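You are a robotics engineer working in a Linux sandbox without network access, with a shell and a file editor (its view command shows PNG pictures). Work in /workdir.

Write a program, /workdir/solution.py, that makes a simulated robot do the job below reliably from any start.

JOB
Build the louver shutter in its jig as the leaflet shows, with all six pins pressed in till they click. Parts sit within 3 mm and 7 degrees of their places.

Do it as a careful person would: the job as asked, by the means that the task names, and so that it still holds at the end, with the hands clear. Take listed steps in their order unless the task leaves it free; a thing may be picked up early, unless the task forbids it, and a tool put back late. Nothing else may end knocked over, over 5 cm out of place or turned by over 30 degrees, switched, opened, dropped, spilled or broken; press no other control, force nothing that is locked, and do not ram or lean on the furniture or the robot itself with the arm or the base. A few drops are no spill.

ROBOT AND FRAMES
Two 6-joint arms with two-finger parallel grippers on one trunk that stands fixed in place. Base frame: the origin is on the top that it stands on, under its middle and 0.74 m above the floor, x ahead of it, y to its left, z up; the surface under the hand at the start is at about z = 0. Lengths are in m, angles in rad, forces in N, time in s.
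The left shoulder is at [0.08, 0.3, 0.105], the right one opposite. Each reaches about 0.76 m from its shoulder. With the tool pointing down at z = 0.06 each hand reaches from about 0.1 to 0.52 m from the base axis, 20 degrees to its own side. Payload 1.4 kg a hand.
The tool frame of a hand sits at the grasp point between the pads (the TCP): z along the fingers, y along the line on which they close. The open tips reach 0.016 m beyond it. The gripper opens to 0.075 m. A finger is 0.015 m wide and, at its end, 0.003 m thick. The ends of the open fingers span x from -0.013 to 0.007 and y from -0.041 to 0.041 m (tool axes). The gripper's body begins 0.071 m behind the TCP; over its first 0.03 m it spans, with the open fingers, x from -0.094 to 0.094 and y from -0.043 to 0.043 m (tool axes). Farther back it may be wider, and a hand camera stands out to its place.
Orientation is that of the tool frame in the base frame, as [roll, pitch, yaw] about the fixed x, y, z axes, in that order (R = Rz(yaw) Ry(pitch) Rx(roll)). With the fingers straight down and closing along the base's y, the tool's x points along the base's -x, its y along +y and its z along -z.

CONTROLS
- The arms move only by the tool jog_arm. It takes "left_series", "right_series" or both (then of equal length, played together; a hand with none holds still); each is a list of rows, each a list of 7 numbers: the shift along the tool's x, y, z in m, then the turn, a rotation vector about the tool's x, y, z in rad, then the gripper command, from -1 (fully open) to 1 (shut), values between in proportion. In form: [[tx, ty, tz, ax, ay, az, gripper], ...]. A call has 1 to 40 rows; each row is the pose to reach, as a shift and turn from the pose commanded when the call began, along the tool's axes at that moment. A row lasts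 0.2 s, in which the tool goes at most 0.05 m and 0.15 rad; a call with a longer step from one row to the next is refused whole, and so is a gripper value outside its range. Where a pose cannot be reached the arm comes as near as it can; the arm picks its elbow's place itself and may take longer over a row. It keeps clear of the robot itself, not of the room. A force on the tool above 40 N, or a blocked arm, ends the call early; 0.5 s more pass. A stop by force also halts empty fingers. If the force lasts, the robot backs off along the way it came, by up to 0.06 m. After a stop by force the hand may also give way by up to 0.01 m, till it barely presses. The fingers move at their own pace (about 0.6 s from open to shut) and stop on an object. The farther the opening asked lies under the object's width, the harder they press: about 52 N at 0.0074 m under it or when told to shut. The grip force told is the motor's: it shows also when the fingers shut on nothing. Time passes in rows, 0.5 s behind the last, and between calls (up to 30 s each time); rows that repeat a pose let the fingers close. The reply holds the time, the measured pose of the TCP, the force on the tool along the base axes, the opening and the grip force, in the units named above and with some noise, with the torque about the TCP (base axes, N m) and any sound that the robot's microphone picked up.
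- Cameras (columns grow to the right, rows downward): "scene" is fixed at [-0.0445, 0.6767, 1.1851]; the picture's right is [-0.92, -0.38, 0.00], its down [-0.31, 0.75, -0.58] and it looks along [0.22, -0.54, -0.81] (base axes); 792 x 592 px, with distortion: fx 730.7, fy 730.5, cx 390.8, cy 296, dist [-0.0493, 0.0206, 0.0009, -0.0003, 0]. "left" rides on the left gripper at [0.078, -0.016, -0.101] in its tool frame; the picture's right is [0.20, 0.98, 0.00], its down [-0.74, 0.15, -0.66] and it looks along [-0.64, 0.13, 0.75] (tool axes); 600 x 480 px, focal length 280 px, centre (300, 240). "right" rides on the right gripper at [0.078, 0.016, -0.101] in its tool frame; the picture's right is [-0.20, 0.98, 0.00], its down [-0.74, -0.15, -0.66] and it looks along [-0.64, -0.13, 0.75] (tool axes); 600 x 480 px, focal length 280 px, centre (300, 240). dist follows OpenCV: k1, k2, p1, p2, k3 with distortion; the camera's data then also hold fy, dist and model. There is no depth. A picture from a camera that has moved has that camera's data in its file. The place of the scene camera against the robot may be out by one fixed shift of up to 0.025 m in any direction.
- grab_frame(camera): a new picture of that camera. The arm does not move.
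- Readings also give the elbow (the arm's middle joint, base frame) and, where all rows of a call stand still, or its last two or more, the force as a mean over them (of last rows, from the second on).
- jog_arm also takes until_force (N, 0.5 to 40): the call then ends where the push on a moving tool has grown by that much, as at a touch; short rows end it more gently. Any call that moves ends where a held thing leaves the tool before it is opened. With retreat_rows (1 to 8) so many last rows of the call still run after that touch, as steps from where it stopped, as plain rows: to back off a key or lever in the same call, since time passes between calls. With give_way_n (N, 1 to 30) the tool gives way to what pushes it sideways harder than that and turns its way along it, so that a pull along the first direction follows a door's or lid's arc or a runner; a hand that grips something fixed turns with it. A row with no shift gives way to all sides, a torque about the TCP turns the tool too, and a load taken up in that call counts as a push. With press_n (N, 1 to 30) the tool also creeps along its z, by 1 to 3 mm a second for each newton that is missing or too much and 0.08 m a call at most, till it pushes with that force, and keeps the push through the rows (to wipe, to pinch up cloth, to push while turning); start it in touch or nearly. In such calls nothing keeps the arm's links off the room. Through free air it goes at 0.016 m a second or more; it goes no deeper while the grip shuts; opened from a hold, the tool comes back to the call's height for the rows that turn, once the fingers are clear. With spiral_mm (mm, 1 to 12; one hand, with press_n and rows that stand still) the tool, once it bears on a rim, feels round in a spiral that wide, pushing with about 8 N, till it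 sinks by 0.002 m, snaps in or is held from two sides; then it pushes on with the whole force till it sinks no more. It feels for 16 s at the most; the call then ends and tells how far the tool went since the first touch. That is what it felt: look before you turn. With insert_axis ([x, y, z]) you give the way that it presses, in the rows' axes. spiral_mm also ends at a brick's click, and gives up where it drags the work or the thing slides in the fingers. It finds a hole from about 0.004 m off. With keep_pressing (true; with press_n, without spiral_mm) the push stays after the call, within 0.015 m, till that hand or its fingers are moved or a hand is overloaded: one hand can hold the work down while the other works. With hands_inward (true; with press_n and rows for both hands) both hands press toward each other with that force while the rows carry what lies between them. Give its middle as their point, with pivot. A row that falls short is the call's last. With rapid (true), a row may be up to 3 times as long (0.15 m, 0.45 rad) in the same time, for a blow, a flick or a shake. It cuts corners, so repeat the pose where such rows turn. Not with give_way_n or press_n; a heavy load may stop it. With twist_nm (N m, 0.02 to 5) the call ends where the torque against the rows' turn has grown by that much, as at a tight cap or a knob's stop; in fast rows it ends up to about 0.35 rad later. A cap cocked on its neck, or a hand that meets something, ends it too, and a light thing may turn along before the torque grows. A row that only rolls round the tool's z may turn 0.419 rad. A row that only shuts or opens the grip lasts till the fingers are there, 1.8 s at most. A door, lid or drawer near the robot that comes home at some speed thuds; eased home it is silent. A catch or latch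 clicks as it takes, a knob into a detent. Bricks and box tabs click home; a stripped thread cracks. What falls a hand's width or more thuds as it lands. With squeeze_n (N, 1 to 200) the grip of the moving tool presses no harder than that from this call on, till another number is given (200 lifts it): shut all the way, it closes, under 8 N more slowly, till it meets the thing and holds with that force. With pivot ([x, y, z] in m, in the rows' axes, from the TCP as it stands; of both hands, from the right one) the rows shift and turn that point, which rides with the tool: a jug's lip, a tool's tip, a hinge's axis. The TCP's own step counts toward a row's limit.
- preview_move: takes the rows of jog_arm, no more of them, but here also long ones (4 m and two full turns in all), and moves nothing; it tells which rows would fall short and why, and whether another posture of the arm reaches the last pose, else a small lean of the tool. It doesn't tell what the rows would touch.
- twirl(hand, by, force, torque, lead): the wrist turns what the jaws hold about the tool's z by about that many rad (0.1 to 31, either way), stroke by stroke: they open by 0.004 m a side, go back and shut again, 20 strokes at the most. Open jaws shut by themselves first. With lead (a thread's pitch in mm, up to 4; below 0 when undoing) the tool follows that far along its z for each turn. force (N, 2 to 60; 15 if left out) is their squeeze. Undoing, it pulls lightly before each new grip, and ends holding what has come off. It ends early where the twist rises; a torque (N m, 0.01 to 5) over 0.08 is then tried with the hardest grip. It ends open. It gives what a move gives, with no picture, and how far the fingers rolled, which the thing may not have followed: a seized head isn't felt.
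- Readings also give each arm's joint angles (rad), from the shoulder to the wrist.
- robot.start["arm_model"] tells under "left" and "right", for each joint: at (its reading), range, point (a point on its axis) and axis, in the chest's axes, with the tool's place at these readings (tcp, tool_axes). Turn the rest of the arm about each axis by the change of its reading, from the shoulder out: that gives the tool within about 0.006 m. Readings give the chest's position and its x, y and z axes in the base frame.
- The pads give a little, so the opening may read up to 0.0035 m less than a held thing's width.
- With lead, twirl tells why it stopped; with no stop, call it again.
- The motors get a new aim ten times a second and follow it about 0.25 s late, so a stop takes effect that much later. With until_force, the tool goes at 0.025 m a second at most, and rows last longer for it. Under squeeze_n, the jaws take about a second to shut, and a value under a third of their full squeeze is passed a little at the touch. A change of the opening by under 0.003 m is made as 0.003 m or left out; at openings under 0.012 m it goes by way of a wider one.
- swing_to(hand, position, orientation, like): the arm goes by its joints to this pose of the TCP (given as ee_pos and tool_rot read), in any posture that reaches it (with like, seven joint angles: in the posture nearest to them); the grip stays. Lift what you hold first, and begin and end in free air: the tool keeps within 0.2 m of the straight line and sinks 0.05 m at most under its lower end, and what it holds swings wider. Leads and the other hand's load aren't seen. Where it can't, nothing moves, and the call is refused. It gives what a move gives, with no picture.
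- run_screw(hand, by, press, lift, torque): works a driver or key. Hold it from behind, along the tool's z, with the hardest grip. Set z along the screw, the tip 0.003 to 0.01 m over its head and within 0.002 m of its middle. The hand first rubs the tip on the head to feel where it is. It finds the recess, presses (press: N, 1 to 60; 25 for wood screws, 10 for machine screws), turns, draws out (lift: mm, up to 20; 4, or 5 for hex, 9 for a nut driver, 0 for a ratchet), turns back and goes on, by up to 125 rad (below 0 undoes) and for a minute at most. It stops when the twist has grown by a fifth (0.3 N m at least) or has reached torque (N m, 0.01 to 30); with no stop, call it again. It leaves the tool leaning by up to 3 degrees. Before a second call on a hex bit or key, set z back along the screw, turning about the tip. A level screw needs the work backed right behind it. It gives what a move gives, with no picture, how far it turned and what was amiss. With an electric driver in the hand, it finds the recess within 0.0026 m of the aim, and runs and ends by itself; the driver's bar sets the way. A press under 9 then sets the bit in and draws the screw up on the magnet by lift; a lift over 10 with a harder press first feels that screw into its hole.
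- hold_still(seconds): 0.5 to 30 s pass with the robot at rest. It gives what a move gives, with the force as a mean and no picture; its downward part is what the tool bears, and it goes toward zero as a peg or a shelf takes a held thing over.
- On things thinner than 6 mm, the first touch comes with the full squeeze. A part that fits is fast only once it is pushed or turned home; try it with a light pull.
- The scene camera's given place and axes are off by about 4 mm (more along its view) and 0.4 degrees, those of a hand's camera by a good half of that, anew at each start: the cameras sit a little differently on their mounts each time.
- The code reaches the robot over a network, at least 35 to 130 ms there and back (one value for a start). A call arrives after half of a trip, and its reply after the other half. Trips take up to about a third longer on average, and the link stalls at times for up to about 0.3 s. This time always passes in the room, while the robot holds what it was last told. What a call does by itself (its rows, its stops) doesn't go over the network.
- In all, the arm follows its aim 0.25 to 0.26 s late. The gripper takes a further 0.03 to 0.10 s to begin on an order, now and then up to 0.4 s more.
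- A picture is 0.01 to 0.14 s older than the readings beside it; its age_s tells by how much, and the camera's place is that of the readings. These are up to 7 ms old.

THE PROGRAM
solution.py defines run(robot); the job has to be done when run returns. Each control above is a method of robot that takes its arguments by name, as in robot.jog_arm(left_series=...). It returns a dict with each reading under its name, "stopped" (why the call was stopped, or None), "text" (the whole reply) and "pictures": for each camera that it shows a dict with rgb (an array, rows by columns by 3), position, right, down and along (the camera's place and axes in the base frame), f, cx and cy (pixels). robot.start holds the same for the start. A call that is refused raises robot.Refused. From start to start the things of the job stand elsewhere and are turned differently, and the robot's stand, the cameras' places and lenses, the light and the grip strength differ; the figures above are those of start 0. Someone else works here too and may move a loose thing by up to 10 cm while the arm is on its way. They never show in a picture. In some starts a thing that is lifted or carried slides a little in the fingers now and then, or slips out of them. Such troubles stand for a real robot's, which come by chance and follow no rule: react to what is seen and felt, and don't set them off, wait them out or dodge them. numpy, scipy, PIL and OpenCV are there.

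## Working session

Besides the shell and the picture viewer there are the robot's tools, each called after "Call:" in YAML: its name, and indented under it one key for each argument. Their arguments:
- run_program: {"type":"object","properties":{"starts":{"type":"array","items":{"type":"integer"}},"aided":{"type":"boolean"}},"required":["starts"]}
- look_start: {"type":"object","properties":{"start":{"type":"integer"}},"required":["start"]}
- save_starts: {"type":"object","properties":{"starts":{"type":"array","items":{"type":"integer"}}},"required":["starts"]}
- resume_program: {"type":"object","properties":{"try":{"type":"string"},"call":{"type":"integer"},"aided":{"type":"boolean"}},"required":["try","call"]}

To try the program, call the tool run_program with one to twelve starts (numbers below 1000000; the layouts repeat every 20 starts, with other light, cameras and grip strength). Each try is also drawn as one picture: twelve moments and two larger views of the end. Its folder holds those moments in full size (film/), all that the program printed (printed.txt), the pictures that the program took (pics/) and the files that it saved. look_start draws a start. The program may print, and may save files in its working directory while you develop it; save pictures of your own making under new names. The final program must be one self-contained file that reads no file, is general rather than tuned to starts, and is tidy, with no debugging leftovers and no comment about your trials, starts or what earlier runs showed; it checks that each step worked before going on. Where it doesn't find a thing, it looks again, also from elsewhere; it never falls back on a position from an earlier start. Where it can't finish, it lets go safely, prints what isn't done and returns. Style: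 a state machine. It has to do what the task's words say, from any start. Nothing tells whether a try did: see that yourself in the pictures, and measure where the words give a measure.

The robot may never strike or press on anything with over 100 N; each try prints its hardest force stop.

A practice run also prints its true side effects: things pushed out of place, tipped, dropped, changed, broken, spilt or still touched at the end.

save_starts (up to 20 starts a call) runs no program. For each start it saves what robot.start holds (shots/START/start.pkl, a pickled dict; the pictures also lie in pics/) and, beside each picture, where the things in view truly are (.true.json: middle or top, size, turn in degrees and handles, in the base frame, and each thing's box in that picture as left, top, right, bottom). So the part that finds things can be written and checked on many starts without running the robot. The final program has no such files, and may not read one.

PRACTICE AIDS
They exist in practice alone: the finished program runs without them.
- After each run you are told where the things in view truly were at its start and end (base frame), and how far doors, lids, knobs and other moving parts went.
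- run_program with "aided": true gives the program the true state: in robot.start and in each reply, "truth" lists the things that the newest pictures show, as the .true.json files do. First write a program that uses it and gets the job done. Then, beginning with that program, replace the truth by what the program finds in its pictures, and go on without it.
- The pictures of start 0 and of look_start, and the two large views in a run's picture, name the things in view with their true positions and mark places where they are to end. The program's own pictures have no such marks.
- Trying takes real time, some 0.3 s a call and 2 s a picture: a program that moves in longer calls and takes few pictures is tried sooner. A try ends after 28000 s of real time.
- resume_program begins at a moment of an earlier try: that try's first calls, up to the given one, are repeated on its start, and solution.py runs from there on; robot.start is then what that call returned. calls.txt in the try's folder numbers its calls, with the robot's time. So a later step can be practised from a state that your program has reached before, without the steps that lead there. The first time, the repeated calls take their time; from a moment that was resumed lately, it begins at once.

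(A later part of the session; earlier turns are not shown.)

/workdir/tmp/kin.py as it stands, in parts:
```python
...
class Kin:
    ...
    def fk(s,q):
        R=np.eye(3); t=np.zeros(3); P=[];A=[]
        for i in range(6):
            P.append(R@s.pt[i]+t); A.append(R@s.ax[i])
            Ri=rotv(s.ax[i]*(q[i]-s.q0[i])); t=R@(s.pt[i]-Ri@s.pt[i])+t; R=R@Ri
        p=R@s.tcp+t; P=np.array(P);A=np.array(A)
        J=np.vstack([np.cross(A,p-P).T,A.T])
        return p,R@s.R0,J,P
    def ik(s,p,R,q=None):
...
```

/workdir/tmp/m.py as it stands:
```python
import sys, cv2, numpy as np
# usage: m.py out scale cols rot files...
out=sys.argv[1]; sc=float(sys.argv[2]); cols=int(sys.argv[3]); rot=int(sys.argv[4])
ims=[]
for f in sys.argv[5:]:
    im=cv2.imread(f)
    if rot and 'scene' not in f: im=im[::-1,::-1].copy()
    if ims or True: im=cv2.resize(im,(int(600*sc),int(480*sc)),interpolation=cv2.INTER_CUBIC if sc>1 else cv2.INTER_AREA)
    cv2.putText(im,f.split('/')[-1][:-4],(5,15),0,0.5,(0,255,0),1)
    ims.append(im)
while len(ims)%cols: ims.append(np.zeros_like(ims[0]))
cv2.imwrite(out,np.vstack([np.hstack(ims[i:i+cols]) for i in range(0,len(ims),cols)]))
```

View /workdir/tmp/a.png

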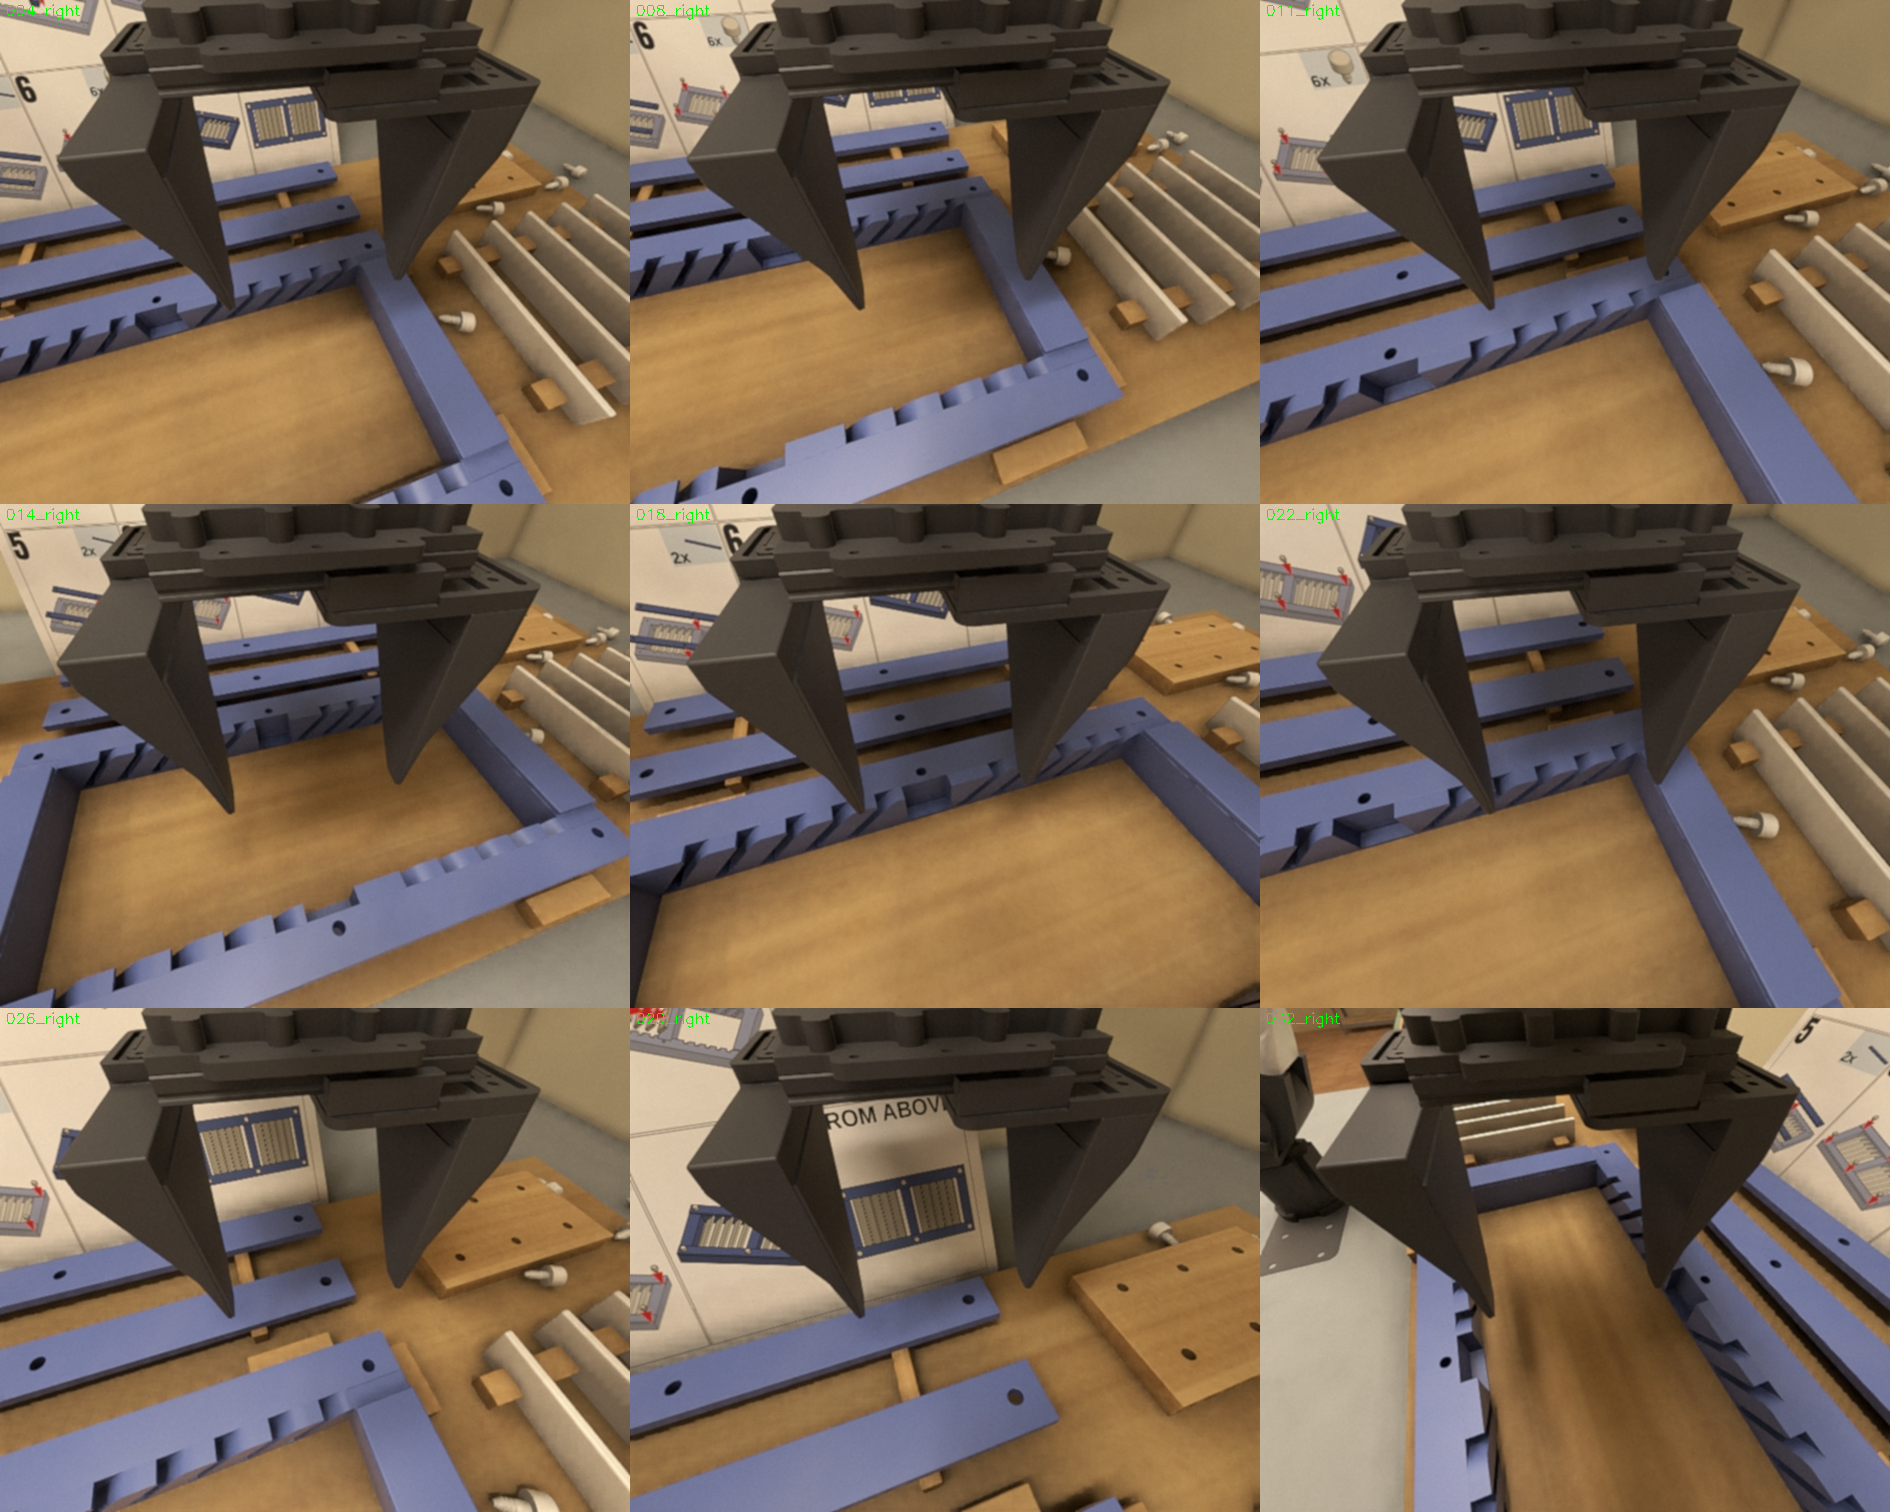

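```bash
cd /workdir; cat > tmp/z.py <<'E'
import sys, cv2, numpy as np
# usage: z.py out scale cols  file:x0,y0,x1,y1 ...   (coords in the 180-rotated picture; grid ticks in those coords)
out=sys.argv[1]; sc=float(sys.argv[2]); cols=int(sys.argv[3]); ims=[]
for a in sys.argv[4:]:
    f,b=a.split(':'); x0,y0,x1,y1=map(int,b.split(','))
    im=cv2.imread(f)
    if 'scene' not in f and 'film' not in f: im=im[::-1,::-1]
    im=cv2.resize(im[y0:y1,x0:x1],None,fx=sc,fy=sc,interpolation=cv2.INTER_CUBIC)
    im=(255*(im/255.)**0.75).astype(np.uint8)
    for x in range((x0//20+1)*20,x1,20): cv2.putText(im,str(x),(int((x-x0+.5)*sc),12),0,0.35,(0,255,0),1); cv2.line(im,(int((x-x0+.5)*sc),0),(int((x-x0+.5)*sc),16),(0,255,0))
    for y in range((y0//20+1)*20,y1,20): cv2.putText(im,str(y),(2,int((y-y0+.5)*sc)),0,0.35,(0,255,0),1); cv2.line(im,(0,int((y-y0+.5)*sc)),(10,int((y-y0+.5)*sc)),(0,255,0))
    ims.append(im)
H=max(i.shape[0] for i in ims); W=max(i.shape[1] for i in ims)
ims=[np.pad(i,((0,H-i.shape[0]),(0,W-i.shape[1]),(0,0))) for i in ims]
while len(ims)%cols: ims.append(np.zeros_like(ims[0]))
cv2.imwrite(out,np.vstack([np.hstack(ims[i:i+cols]) for i in range(0,len(ims),cols)]))
E
P=runs/004_start2/pics; python3 tmp/z.py tmp/a.png 4 1 $P/018_right.png:0,230,400,380 $P/022_right.png:0,210,400,360  ; F=($(ls $P/*right.png)); python3 tmp/m.py tmp/b.png 1.05 3 1 ${F[@]:11:3} ${F[@]:17:6}
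```

```text
(no output)
```

View /workdir/tmp/a.png

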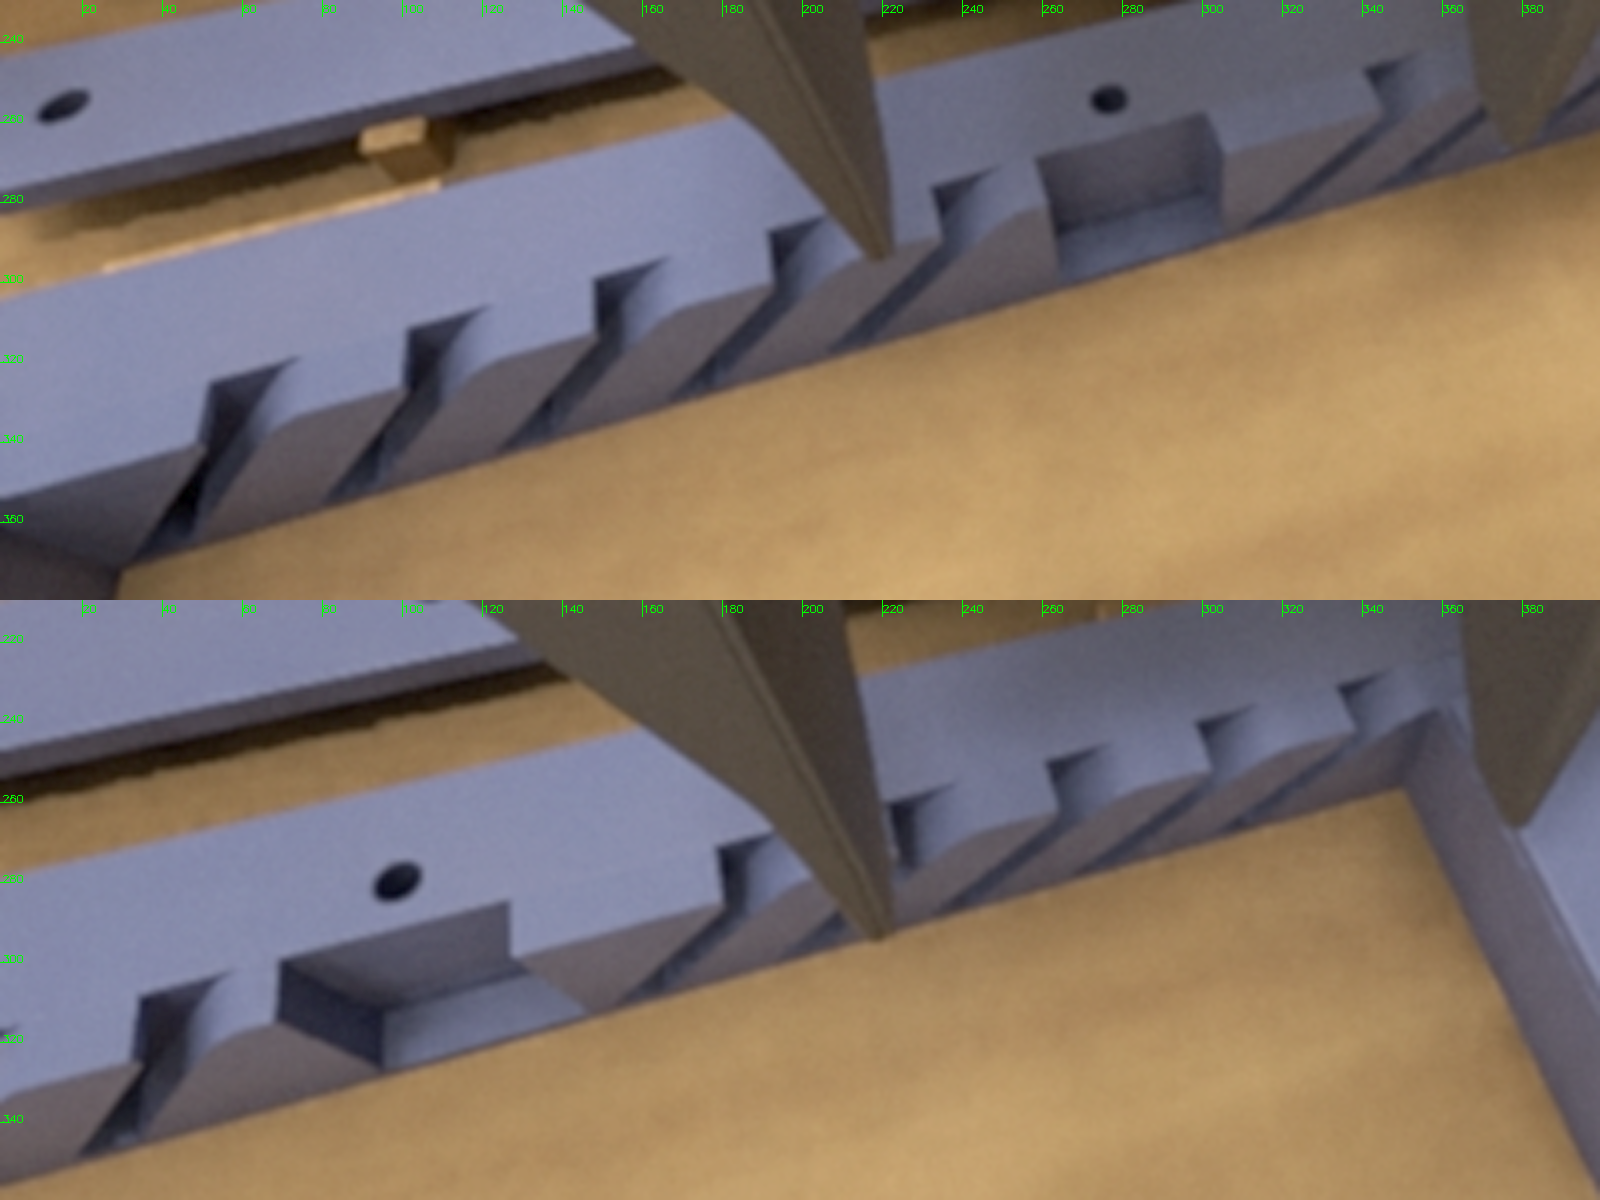

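View /workdir/tmp/b.png

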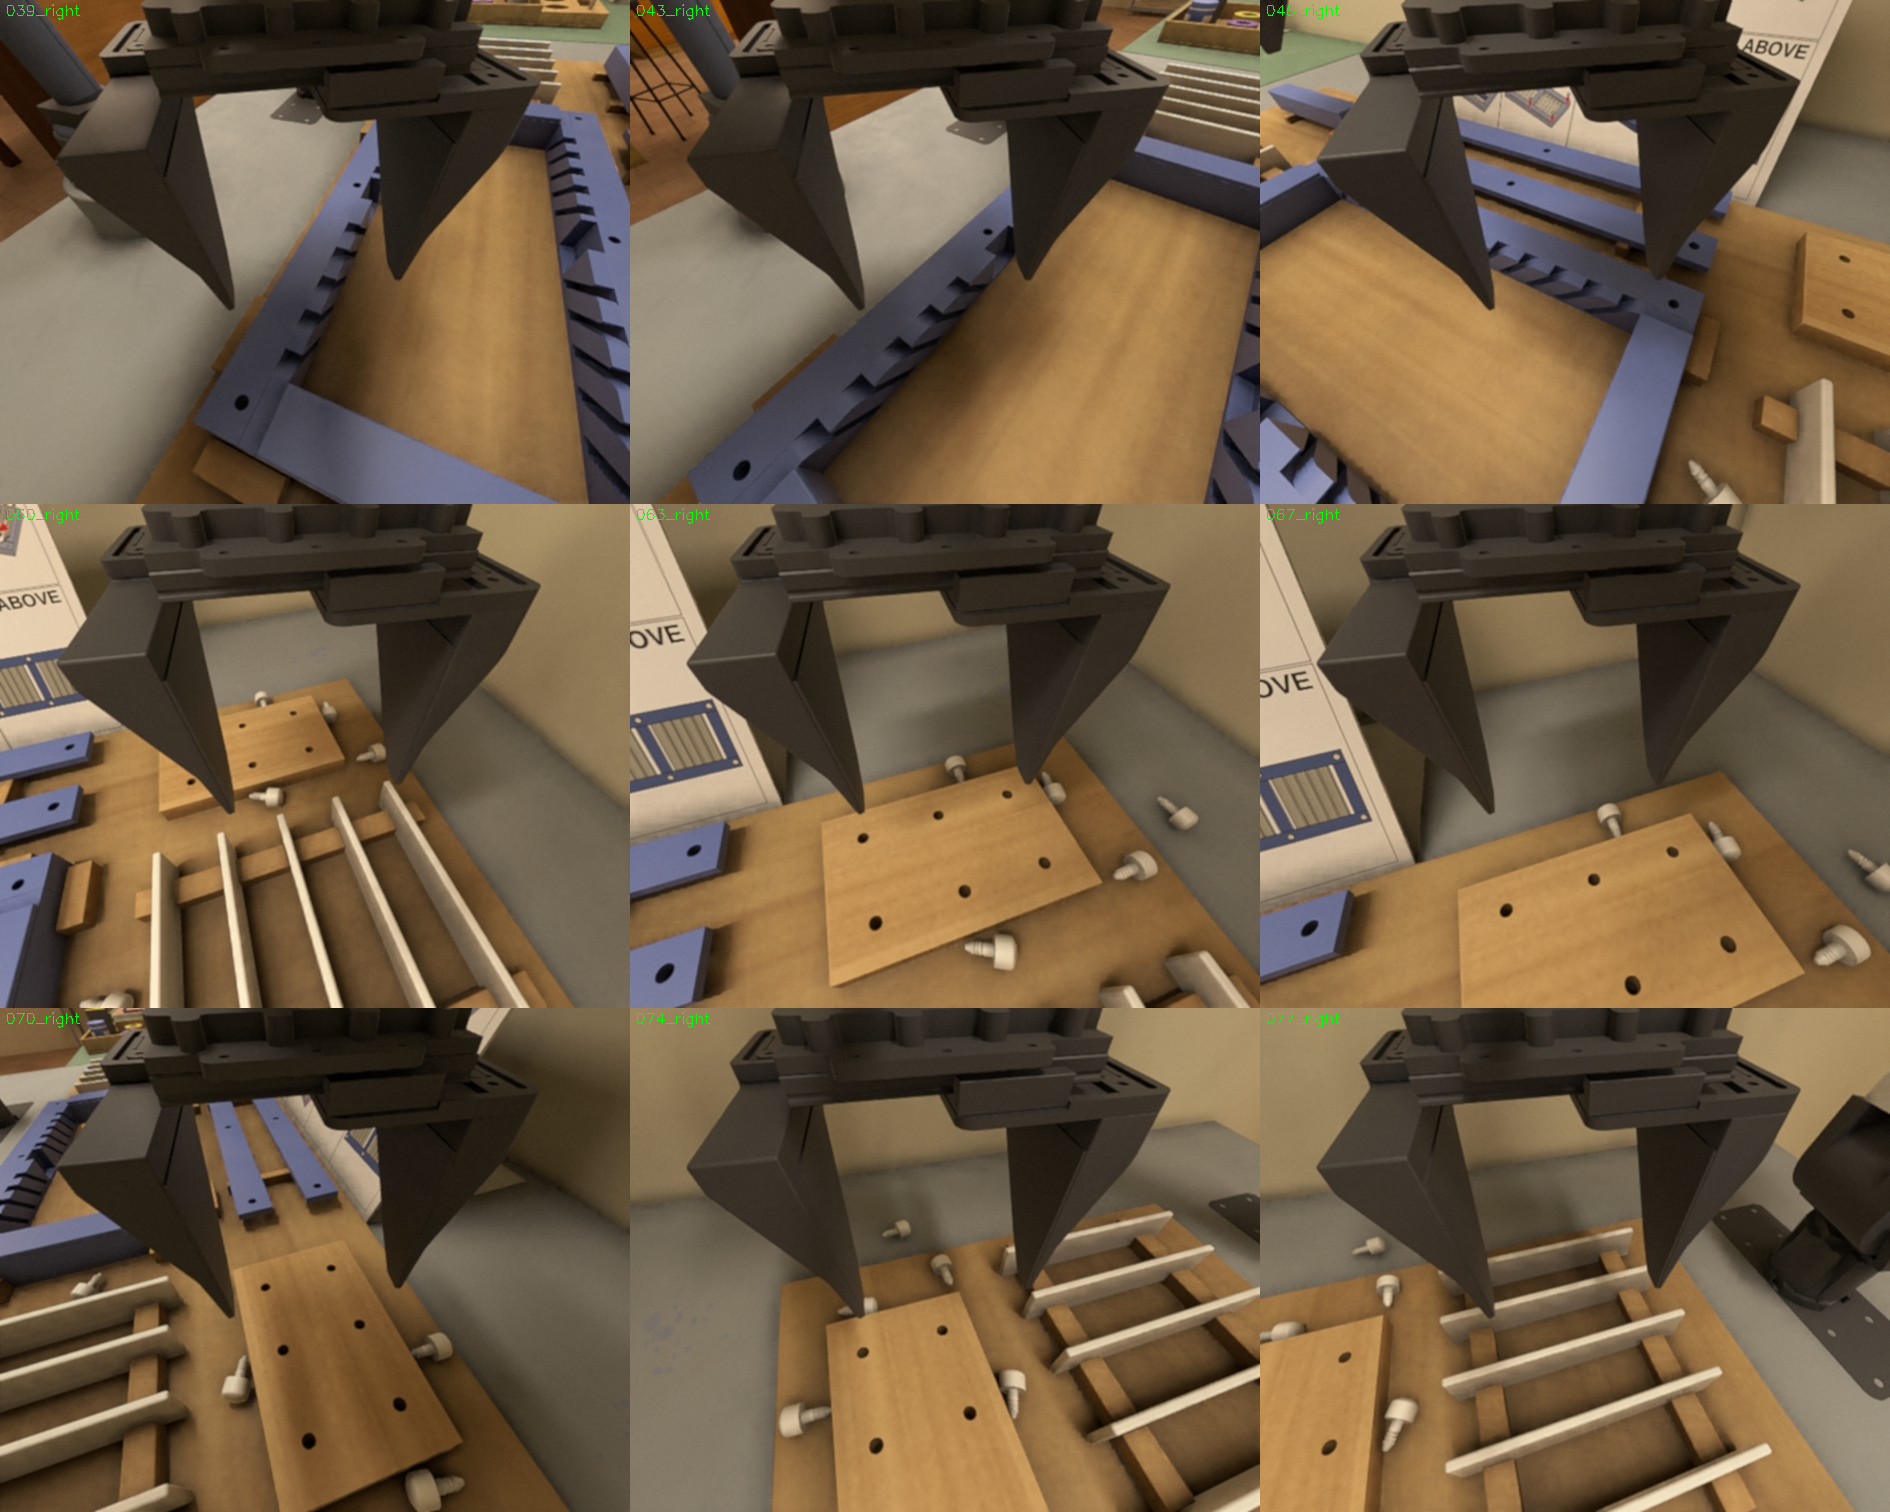

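```bash
cd /workdir; cat > tmp/an.py <<'E'
import numpy as np, cv2, json, pickle, glob
from scipy.spatial.transform import Rotation as Rot
np.set_printoptions(precision=4,suppress=True,linewidth=200)
def rotv(v): return Rot.from_rotvec(v).as_matrix()
class Cam:
    def __init__(s,d):
        s.p=np.array(d['position'],float); s.R=Rot.from_matrix(np.array([d['right'],d['down'],d['along']]).T).as_matrix()
        s.f=d['f']; s.c=np.array([d['cx'],d['cy']]); s.rgb=d.get('rgb')
    def moved(s,x):
        import copy; c=copy.copy(s); c.p=s.p+x[:3]; c.R=rotv(x[3:])@s.R; return c
    def proj(s,P):
        q=(np.asarray(P)-s.p)@s.R
        return q[...,:2]/np.maximum(q[...,2:],1e-3)*s.f+s.c
    def ray(s,uv):
        uv=np.asarray(uv,float); d=np.concatenate([(uv-s.c)/s.f,np.ones(uv.shape[:-1]+(1,))],-1)
        return d@s.R.T
    def back(s,uv,z,ax=2):
        d=s.ray(uv); return s.p+d*((z-s.p[ax])/d[...,ax:ax+1])
def holes(rgb):
    g=rgb.astype(np.float32).max(2); g=cv2.GaussianBlur(g,(0,0),0.7)
    bg=cv2.morphologyEx(g,cv2.MORPH_CLOSE,cv2.getStructuringElement(cv2.MORPH_ELLIPSE,(27,27)))
    m=((g<0.62*bg)&(bg>70)).astype(np.uint8)
    n,l,st,ce=cv2.connectedComponentsWithStats(m); out=[]
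    for i in range(1,n):
        if not 10<st[i,4]<500: continue
        ys,xs=np.nonzero(l==i); C=np.cov(xs,ys)+np.eye(2)/12; ev=np.linalg.eigvalsh(C)
        fill=st[i,4]/(4*np.pi*np.sqrt(ev[0]*ev[1]))
        if fill>0.94 and ev[1]/ev[0]<9 and xs.min()>0 and ys.min()>0 and xs.max()<599 and ys.max()<479: out.append((ce[i][0],ce[i][1],4*np.sqrt(ev[1])))
    return np.array(out).reshape(-1,3)
E
cat > tmp/t1.py <<'E'
from an import *
L=pickle.load(open('../runs/004_start2/log.pkl','rb'))
for i,(h,p,R,r,g) in enumerate(L):
    c=Cam(g['pictures'][h]); H=holes(c.rgb)
    P=c.back(H[:,:2],0.04)-[0,0.045,0]
    print(i,h,[tuple(np.round(x[:2]*1000).astype(int).tolist()) for x in P if abs(x[1])<0.4 and 0.1<x[0]<0.55])
E
cd tmp; python3 t1.py
```

```text
0 right [(209, -179), (361, 10)]
1 right [(209, -172)]
2 right [(357, 5), (413, 7), (433, -156)]
3 right [(200, -1), (219, -172), (359, 198)]
4 right [(407, 182), (370, 8), (425, 15), (472, 191)]
5 right [(356, 10)]
6 right [(370, -173), (408, -5), (428, -164), (469, 4), (428, -258), (490, -157)]
7 right [(386, -198), (431, -173), (473, -9), (432, -267), (493, -167), (479, -263)]
8 right [(204, 3), (380, 26), (438, 28), (506, 37)]
9 right [(208, -170), (381, -148), (438, -144), (505, -135)]
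10 right [(369, 52)]
11 right [(213, -157), (190, 21)]
12 right [(435, -252), (380, -162), (436, -155), (478, -160)]
13 right [(203, -175)]
14 right []
15 right [(359, -172), (414, -168)]
16 right [(344, -177), (397, -178)]
17 right [(368, -378), (410, -187), (411, -279), (417, -325), (422, -371), (468, -180), (457, -274), (463, -319), (469, -366)]
18 right [(420, -329), (426, -376), (472, -186), (461, -279), (466, -324), (472, -371)]
19 right [(434, -373), (481, -367), (429, -326), (475, -320), (423, -281), (470, -275), (481, -203)]
20 right [(459, -312), (413, -317), (464, -359), (418, -364)]
21 right [(406, -301), (412, -348)]
22 right [(427, -354), (478, -347), (421, -306)]
23 left [(225, 220), (365, 3)]
24 left [(198, 1), (209, 105), (199, 175), (209, 129), (392, 332)]
25 left [(366, 2), (366, 173), (418, 7), (419, 167)]
26 left [(199, 4), (209, 57)]
27 left [(366, -168), (367, 2), (416, -157)]
28 left [(366, 3), (422, -159), (367, 177), (423, 2), (481, -158), (423, 163), (482, 1)]
29 left [(367, 1), (343, 309), (419, 168)]
30 left [(334, 220), (366, 172), (422, 10), (422, 169), (480, 11), (481, 169)]
31 left [(426, 171), (419, 250), (486, 12), (486, 170)]
32 left [(200, 3), (370, 5), (423, 10), (482, 10)]
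33 left [(199, 172), (368, 173), (421, 177)]
34 left [(201, 173), (369, 4), (210, -281)]
35 left [(201, 174), (201, 2)]
36 left [(368, 173), (419, 173)]
37 left [(366, 2), (197, 174), (215, 318), (340, 314)]
38 left []
39 left [(329, 201), (366, 170)]
40 left [(366, 167), (419, 177)]
41 left [(426, 177), (485, 178)]
42 left [(487, 176)]
43 left [(431, 206), (488, 207)]
44 left [(426, 352), (343, 360)]
45 left []
46 left []
```

```bash
cd /workdir/tmp; cat > t2.py <<'E'
from an import *
from scipy.optimize import least_squares
L=pickle.load(open('../runs/004_start2/log.pkl','rb'))
def model(m):
    xc,a,b,zf,bx,by,bdx,bdy,bz=m
    P=[(xc+sa*a,sb*b,zf) for sa in(-1,1) for sb in (-1,0,1)]
    P+=[(x,sb*b,0.031) for x in (0.431,0.495) for sb in (-1,0,1)]
    P+=[(bx+sa*bdx,by+sb*bdy,bz) for sa in(-1,1) for sb in (-1,0,1)]
    return np.array(P)+[0,0.045,0]
m0=np.array([0.284,0.084,0.172,0.04,0.446,-0.32,0.024,0.046,0.028])
obs=[];cams=[]
for i,(h,p,R,r,g) in enumerate(L):
    c=Cam(g['pictures'][h]); H=holes(c.rgb); M=model(m0); o=[]
    if len(H)==0: continue
    # best rotation-only alignment
    best=(0,None)
    U=c.proj(M)
    for a in range(len(H)):
        for b in range(len(M)):
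            if np.linalg.norm(U[b]-H[a,:2])>45: continue
            r1=c.ray(H[a,:2]);r1/=np.linalg.norm(r1); r2=M[b]-c.p; r2/=np.linalg.norm(r2)
            w=np.cross(r1,r2); c2=c.moved(np.r_[0,0,0,w]); U2=c2.proj(M)
            D=np.linalg.norm(H[:,None,:2]-U2[None],axis=2); sc=np.exp(-(D.min(1)/14)**2).sum()-np.linalg.norm(w)*4
            if sc>best[0]: best=(sc,[(H[k,:2],D[k].argmin()) for k in range(len(H)) if D[k].min()<22])
    if best[1] and len(best[1])>=3: cams.append((i,c)); obs.append(best[1])
def res(x):
    M=model(x[:9]); out=[]
    for k,((i,c),o) in enumerate(zip(cams,obs)):
        d=x[9+6*k:15+6*k]; c2=c.moved(d)
        out.append(((c2.proj(M[[b for a,b in o]])-np.array([a for a,b in o]))/0.4).ravel()); out.append(d/np.array([.008]*3+[.06]*3))
    return np.concatenate(out)
r=least_squares(res,np.r_[m0,np.zeros(6*len(cams))],loss='soft_l1',x_scale=0.01)
print(r.x[:9], r.cost); print(np.sqrt(np.diag(np.linalg.inv(r.jac.T@r.jac)))[:9])
M=model(r.x[:9]); out={}
for k,((i,c),o) in enumerate(zip(cams,obs)):
    d=r.x[9+6*k:15+6*k]; c2=c.moved(d); out[i]=c2
    print(i,len(o),(d[:3]*1000).round(1),np.degrees(d[3:]).round(1),np.abs(c2.proj(M[[b for a,b in o]])-np.array([a for a,b in o])).max().round(2))
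pickle.dump(out,open('cams.pkl','wb'))
E
python3 t2.py
```

```text
[ 0.2834  0.0846  0.1702  0.0413  0.4435 -0.3115  0.024   0.048   0.0452] 72.65445111385682
[0.0015 0.0014 0.0006 0.0004 0.0006 0.0015 0.0002 0.0005 0.0014]
2 3 [ 6.8  7.  -0. ] [ 0.1  1.3 -6.8] 0.08
4 4 [ 8.8  4.8 -1.6] [-0.3  1.6 -6.4] 0.03
6 4 [ 4.  21.3 -8.5] [-6.3  0.2 -5.4] 0.78
7 4 [ 6.3 22.7 -3. ] [-4.8  1.5 -6.2] 0.15
8 4 [-8.7 -2.3 -1.5] [-1.9  2.1 -6.2] 0.13
9 4 [-9.8 -2.2  0.5] [-1.4  2.2 -6.5] 0.12
12 4 [-26.2  -6.8  -4.7] [ 0.6 -4.2 -1.6] 10.77
17 6 [ 5.9 12.9 12.4] [ 2.1  0.8 -6.4] 0.1
18 5 [ 3.5 13.4 13. ] [ 2.6  0.9 -6.2] 0.1
19 7 [-13.3   6.7   4.9] [ 2.4  1.5 -6.4] 0.37
20 4 [10.9  0.8 12.4] [ 1.3 -0.  -6.2] 0.1
22 3 [-6.4  8.7  6.7] [ 1.6  1.7 -6.6] 0.11
25 4 [-1.2 -1.9 -1.5] [-0.2 -1.3  0.1] 0.07
27 3 [-1.3 -1.8 -1.8] [-0.3 -1.2  0.1] 0.03
28 7 [-0.8 -2.1 -2.3] [-0.2 -1.2  0.1] 0.11
30 5 [-1.2 -1.1 -1.6] [-0.1 -1.3  0. ] 0.08
31 3 [-0.2 -3.2 -0.2] [ 0.1 -0.8  0.1] 0.07
32 4 [-4.4 -1.4 -1.7] [-1.1 -0.8 -0.2] 0.15
33 3 [-3.4 -1.3  0.1] [-0.4 -0.9 -0.1] 0.03
```

```bash
cd /workdir/tmp; cat >> an.py <<'E'
def rect(c,ax,val,ur,vr,s=4000,y0=0.045,step=0.01):
    """ax=2: u=-y,v=-x ; ax=0: u=-y, v=-z ; ax=1: u=x, v=-z; ranges in jig coords (y relative y0)"""
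    us=np.arange(ur[0],ur[1],np.sign(ur[1]-ur[0])/s); vs=np.arange(vr[0],vr[1],np.sign(vr[1]-vr[0])/s)
    U,V=np.meshgrid(us,vs); K=np.full_like(U,val)
    P=np.stack({2:(V,U+y0,K),0:(K,U+y0,V),1:(U,K+y0,V)}[ax],-1)
    uv=c.proj(P).astype(np.float32)
    im=cv2.remap(c.rgb[:,:,::-1].copy(),uv[...,0],uv[...,1],cv2.INTER_CUBIC)
    im=(255*(im/255.)**0.7).astype(np.uint8)
    for u in np.arange(np.ceil(min(ur)/step),max(ur)/step)*step:
        x=int(round(abs(u-ur[0])*s)); cv2.putText(im,str(int(round(u*1000))),(x+1,10),0,0.33,(0,255,0),1)
        for v in np.arange(np.ceil(min(vr)/step),max(vr)/step)*step:
            y=int(round(abs(v-vr[0])*s)); cv2.drawMarker(im,(x,y),(0,255,0),cv2.MARKER_CROSS,4)
    for v in np.arange(np.ceil(min(vr)/step),max(vr)/step)*step:
        y=int(round(abs(v-vr[0])*s)); cv2.putText(im,str(int(round(v*1000))),(0,y-1),0,0.33,(0,255,255),1)
    return im
E
cat > t3.py <<'E'
from an import *
C=pickle.load(open('cams.pkl','rb'))
ims=[rect(C[i],2,0.0413,(0.2,-0.2),(0.395,0.335),4500) for i in (28,25)]+[rect(C[i],0,0.352,(0.2,-0.2),(0.055,0.005),4500) for i in (28,25,4,27)]
cv2.imwrite('a.png',np.vstack(ims))
E
python3 t3.py
```

```text
(no output)
```

View /workdir/tmp/a.png

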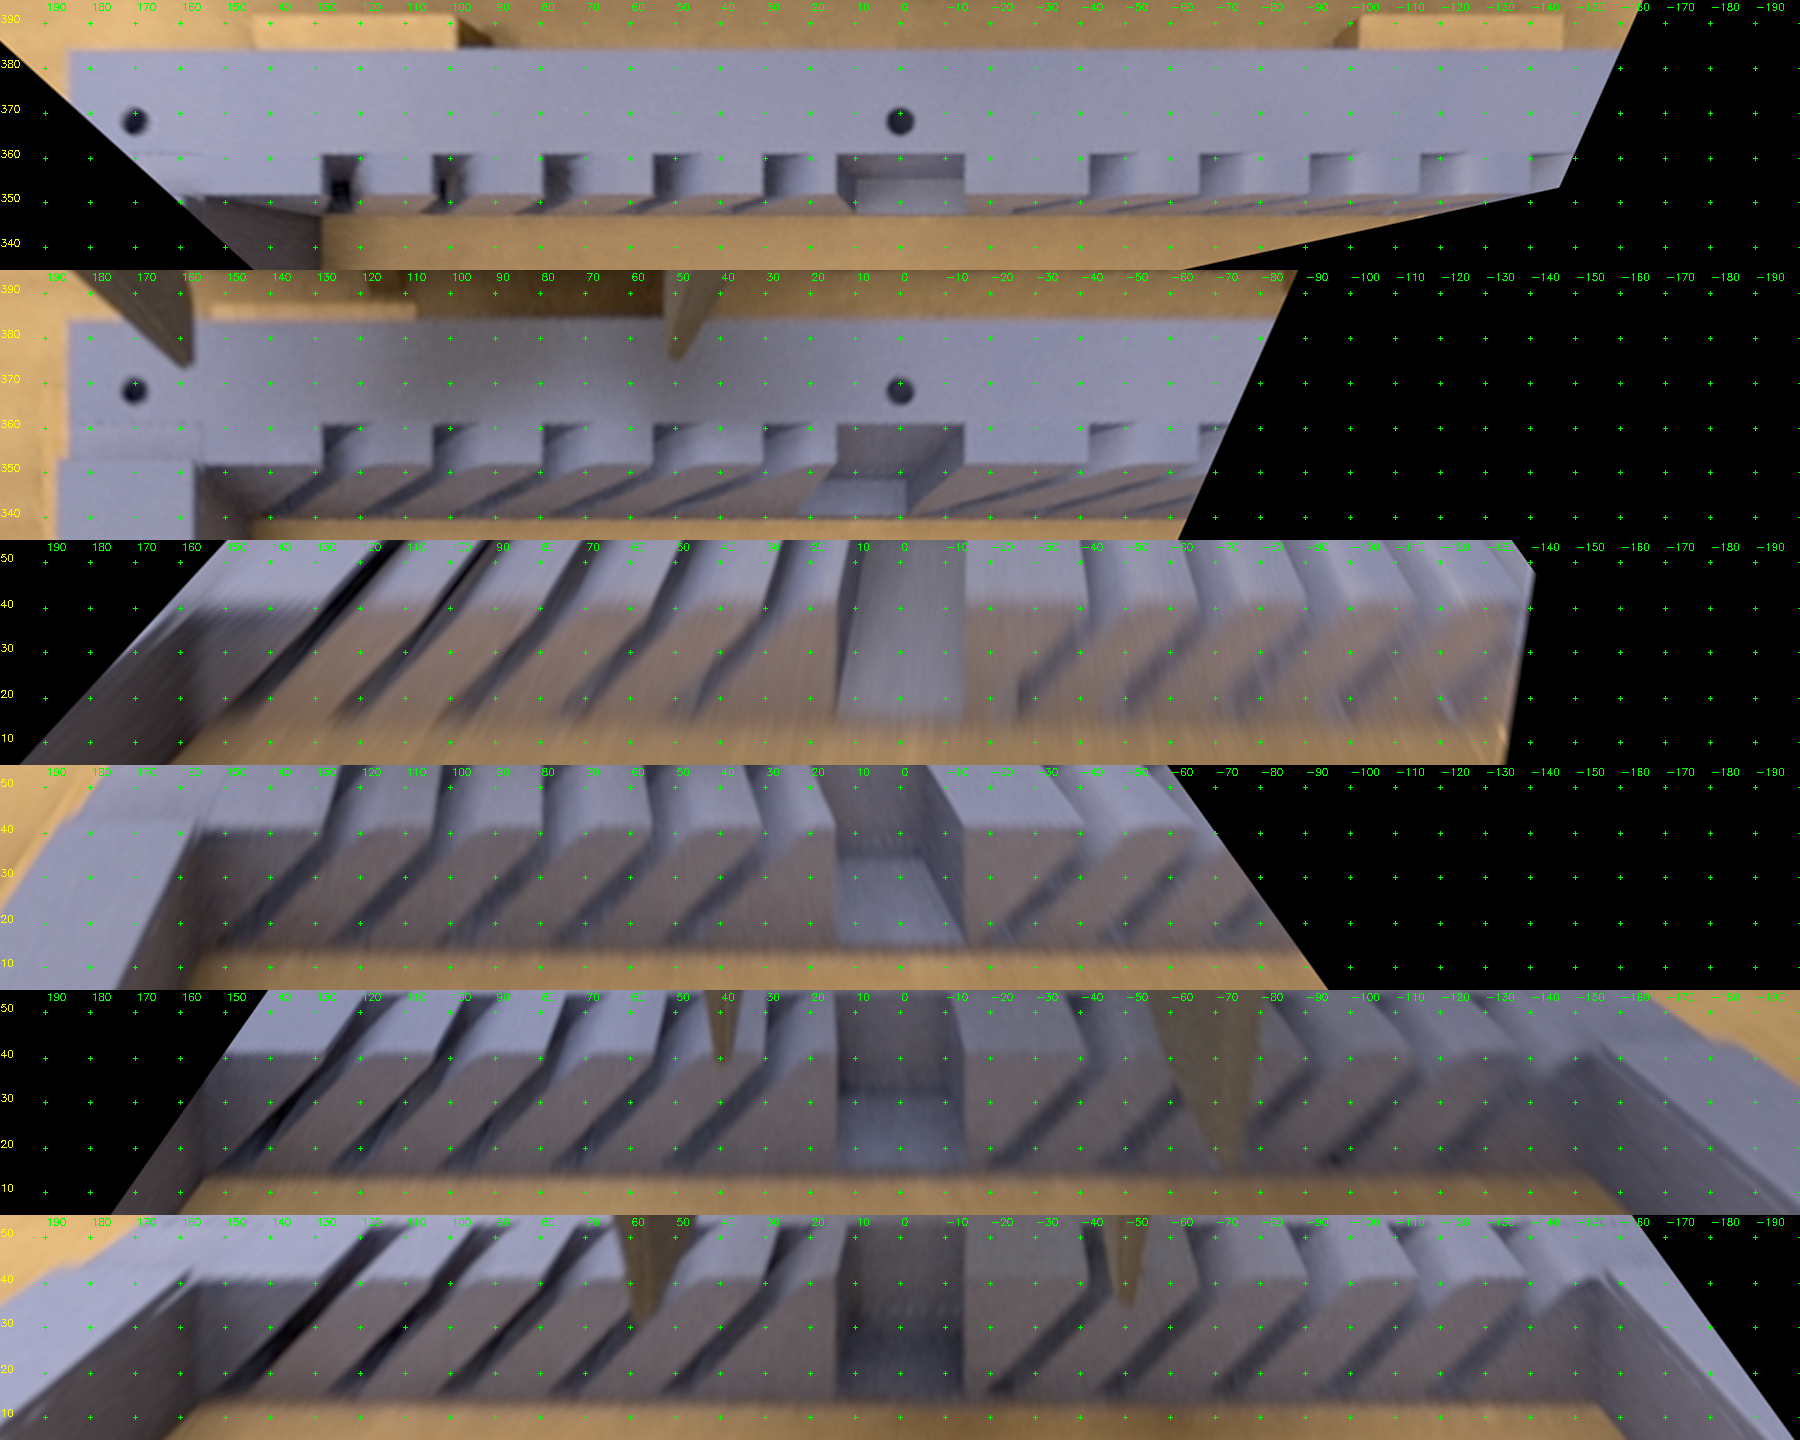

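```bash
cd /workdir/tmp; cat > t4.py <<'E'
from an import *
from kin import Kin
st=pickle.load(open('../shots/2/start.pkl','rb'))
L=pickle.load(open('../runs/004_start2/log.pkl','rb'))
K={h:Kin(st['arm_model'][h]) for h in('left','right')}
prev=None
for i,(h,p,R,r,g) in enumerate(L[:30]):
    q=np.array(r[h+'_joint angles'])[[0,1,3,4,5,6]]
    qc,_=K[h].ik(np.array(p),R,q)
    pf,Rf,_,_=K[h].fk(q)
    Rr=Rot.from_euler('xyz',r[h+'_tool_rot']).as_matrix()
    c=Cam(g['pictures'][h])
    print(i,((r[h+'_ee_pos']-np.array(p))*1000).round(1),'dq',((q-qc)*1000).round(0),'dir',np.sign(q-prev).astype(int) if prev is not None else '','fk',((pf-r[h+'_ee_pos'])*1000).round(1),'cam',((c.p-r[h+'_ee_pos'])@Rr*1000).round(1),np.degrees(Rot.from_matrix(Rr.T@c.R).as_rotvec()).round(2),r[h+'_wrist_force'])
    prev=q
E
python3 t4.py
```

```text
0 [0.  0.7 0.6] dq [-2. -1. -1. -3. -5. -7.] dir  fk [ 0.7 -0.2  0.2] cam [ 78.4  15.9 -99.9] [-29.46 -36.15  96.86] [-3.5, -2.7, -1.5]
1 [-1.  -0.6 -0.5] dq [-2.  6. -4.  9. -5. -8.] dir [ 1 -1  1 -1  0  1] fk [ 0.3 -0.5 -0. ] cam [  78.6   16.3 -100. ] [-29.45 -36.25  96.86] [2.2, 1.9, 1.0]
2 [0.5 0.8 0.4] dq [-1. -2. -1. -3. -4.  8.] dir [-1  1 -1  1  1 -1] fk [0.  0.2 0.6] cam [  78.5   16.4 -100.1] [-29.45 -36.28  96.82] [-3.0, -2.6, -1.1]
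3 [0.2 1.3 0.7] dq [-1.  0. -3. -3. -5. -8.] dir [ 1  1 -1  1 -1  1] fk [ 0.2 -0.2  0. ] cam [  78.6   16.  -100.1] [-29.52 -36.24  96.81] [-2.0, -3.8, -1.8]
4 [0.6 0.7 0.2] dq [ -1.  -7.  12. -12.  -4.   7.] dir [-1  1 -1  1  1 -1] fk [-0.   0.2 -0.3] cam [ 78.4  16.  -99.9] [-29.47 -36.17  96.85] [-0.6, -1.1, 0.1]
5 [-0.6 -1.3 -1.4] dq [ 0.  7. -3.  8.  6.  8.] dir [-1 -1  1 -1 -1 -1] fk [ 0.1  0.2 -0.1] cam [ 78.4  16.4 -99.8] [-29.48 -36.27  96.82] [5.2, 2.8, 1.2]
6 [-1.8  0.4  0.8] dq [-1.  0. -2.  8. -5.  8.] dir [-1  1 -1 -1  1 -1] fk [ 0.1 -0.4 -0.2] cam [  78.5   16.  -100. ] [-29.47 -36.24  96.81] [-3.3, -2.1, -1.3]
7 [0.8 2.1 1.2] dq [  1.   6. -18.   6.  -5.   6.] dir [-1  1 -1  1  1 -1] fk [0.1 0.3 0.4] cam [  78.4   16.  -100.2] [-29.4  -36.21  96.87] [-6.0, -2.9, -1.9]
8 [-0.2  0.5 -3. ] dq [ -0.  -2.  15. -14.  -2.   8.] dir [ 1 -1  1  1 -1 -1] fk [-0.1  0.1 -0. ] cam [  78.4   16.6 -100.1] [-29.49 -36.21  96.83] [2.7, 5.1, 0.8]
9 [-1.1 -1.1 -0.2] dq [-1.  0.  1.  4.  0.  8.] dir [-1 -1  1 -1  1 -1] fk [0.2 0.2 0.2] cam [ 78.3  16.6 -99.9] [-29.57 -36.2   96.84] [1.0, 0.7, -0.8]
10 [-1.4 -1.7  0.1] dq [ 2.  1. -1.  9. -2.  8.] dir [ 1 -1  1 -1 -1 -1] fk [-0.4  0.1 -0.1] cam [ 78.2  17.  -99.6] [-29.59 -36.32  96.88] [-1.0, -1.6, -0.7]
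11 [ 0.2  0.3 -0.1] dq [-0. -1. -0. -3. -2.  8.] dir [ 1  1 -1  1  0 -1] fk [-0.3  0.1  0.2] cam [  77.8   16.7 -100.2] [-29.56 -36.23  96.84] [-1.2, -4.2, -1.3]
12 [1.4 0.2 0.1] dq [  0.  -7.   6. -11.   2. -10.] dir [-1  1 -1  1  1  1] fk [0.  0.2 0.4] cam [  78.4   16.1 -100.2] [-29.44 -36.17  96.86] [-3.0, -2.2, -1.6]
13 [-1.6 -0.9 -0.8] dq [ 3.  2.  1.  5.  2. -8.] dir [-1 -1  1 -1  0  1] fk [-0.2 -0.  -0.2] cam [  78.3   15.7 -100.3] [-29.4  -36.23  96.88] [0.9, 1.0, 0.3]
14 [ 1.8 -0.2 -0.2] dq [-2.  1. -1. -4.  5.  5.] dir [-1 -1  1  1  1 -1] fk [-0.3 -0.4 -0. ] cam [  78.5   16.  -100.1] [-29.51 -36.23  96.92] [2.8, 1.3, 0.7]
15 [ 1.  -0.1 -0.3] dq [ 1. -5.  5. -7.  5.  7.] dir [-1  1 -1  1  0 -1] fk [-0.4 -0.1  0.1] cam [  78.7   16.2 -100.1] [-29.43 -36.24  96.84] [-4.0, -0.8, -2.1]
16 [ 1.6 -0.4 -1. ] dq [-1.  3. -1. -5.  2.  7.] dir [-1 -1  1  1 -1 -1] fk [ 0.  -0.   0.4] cam [  78.6   16.  -100. ] [-29.46 -36.24  96.81] [3.3, 0.2, 1.2]
17 [ 1.2 -1.   0.8] dq [-2. -4.  0. -5.  0. -7.] dir [ 1  1 -1  1 -1  1] fk [0.1 0.1 0.2] cam [  78.5   16.3 -100.2] [-29.39 -36.23  96.88] [-5.2, -0.1, -2.3]
18 [0.3 0.2 1.7] dq [ -1.   3. -12.   7.  -2.  -3.] dir [-1  1 -1 -1  1  0] fk [ 0.3 -0.3 -0.1] cam [ 78.7  16.  -99.9] [-29.44 -36.19  96.85] [-5.8, -0.9, -1.7]
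19 [-1.5 -0.6 -1.4] dq [ 0.  4. -3.  5.  0.  9.] dir [ 1 -1  1 -1 -1 -1] fk [0.5 0.5 0.7] cam [  78.2   16.4 -100.1] [-29.51 -36.2   96.83] [4.1, 1.4, 1.4]
20 [-1.8 -0.7 -1.3] dq [ 0.  1.  1.  4.  3. -8.] dir [-1 -1  1 -1  1  1] fk [0.2 0.5 0.6] cam [  78.1   15.8 -100.3] [-29.42 -36.24  96.85] [2.7, -1.2, 0.4]
21 [-1.3 -0.8 -0.3] dq [-2.  2. -1.  4.  3. -8.] dir [ 1 -1  1 -1  0  1] fk [ 0.1 -0.1 -0. ] cam [ 77.9  15.8 -99.9] [-29.5  -36.3   96.87] [2.7, -0.9, 1.6]
22 [-1.2 -0.6 -0.6] dq [-2.  2.  1.  3. -2.  6.] dir [ 1  1 -1 -1 -1 -1] fk [-0.   0.2  0.1] cam [  78.4   16.6 -100. ] [-29.53 -36.2   96.87] [-1.6, -1.0, -1.4]
23 [ 0.5 -1.1 -0.3] dq [  1.  -4.   5. -10.  -2.  -6.] dir [ 1  1 -1  1  0  1] fk [ 0.1  0.2 -0. ] cam [  78.   -16.1 -101.4] [-34.28 -27.94  74.81] [-2.6, 1.7, -1.6]
24 [-1.2  0.3  0.1] dq [ 1.  2. -2.  5. -2. -6.] dir [ 1 -1  1 -1  0  1] fk [ 0.3 -0.1  0.1] cam [  78.3  -16.1 -101.5] [-34.3  -27.97  74.73] [2.4, -1.8, 0.7]
25 [ 0.8 -0.7  0.4] dq [ 0. -5.  4. -8.  0.  8.] dir [-1  1 -1  1  1 -1] fk [-0.1 -0.1  0. ] cam [  78.3  -16.3 -101.4] [-34.31 -28.01  74.7 ] [-3.6, 2.0, -1.1]
26 [ 0.9 -1.4 -1.2] dq [ 1.  2.  1. -8. -2. -6.] dir [ 1 -1  1  1 -1  1] fk [-0.   0.   0.3] cam [  78.4  -16.2 -101.5] [-34.34 -27.96  74.77] [2.3, -2.8, 0.4]
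27 [ 0.5 -1.5  0.4] dq [ 2. -5.  5. -9.  0. 11.] dir [-1  1 -1  1  1 -1] fk [-0.2 -0.1 -0.1] cam [  78.2  -16.4 -101.7] [-34.32 -27.93  74.71] [-3.4, 2.7, -1.2]
28 [-0.2  0.1 -0.2] dq [ -0. -21.  38. -28.   2.   9.] dir [-1  1 -1  1  1 -1] fk [ 0.2  0.1 -0.3] cam [  78.1  -16.3 -101.6] [-34.33 -27.9   74.71] [1.0, -0.4, 1.8]
29 [-0.6  1.2 -0.9] dq [-1.  6. -1.  6.  6.  8.] dir [-1 -1  1 -1 -1 -1] fk [ 0.2  0.  -0.2] cam [  78.1  -16.1 -101.5] [-34.26 -27.9   74.77] [4.2, -2.5, 0.6]
```

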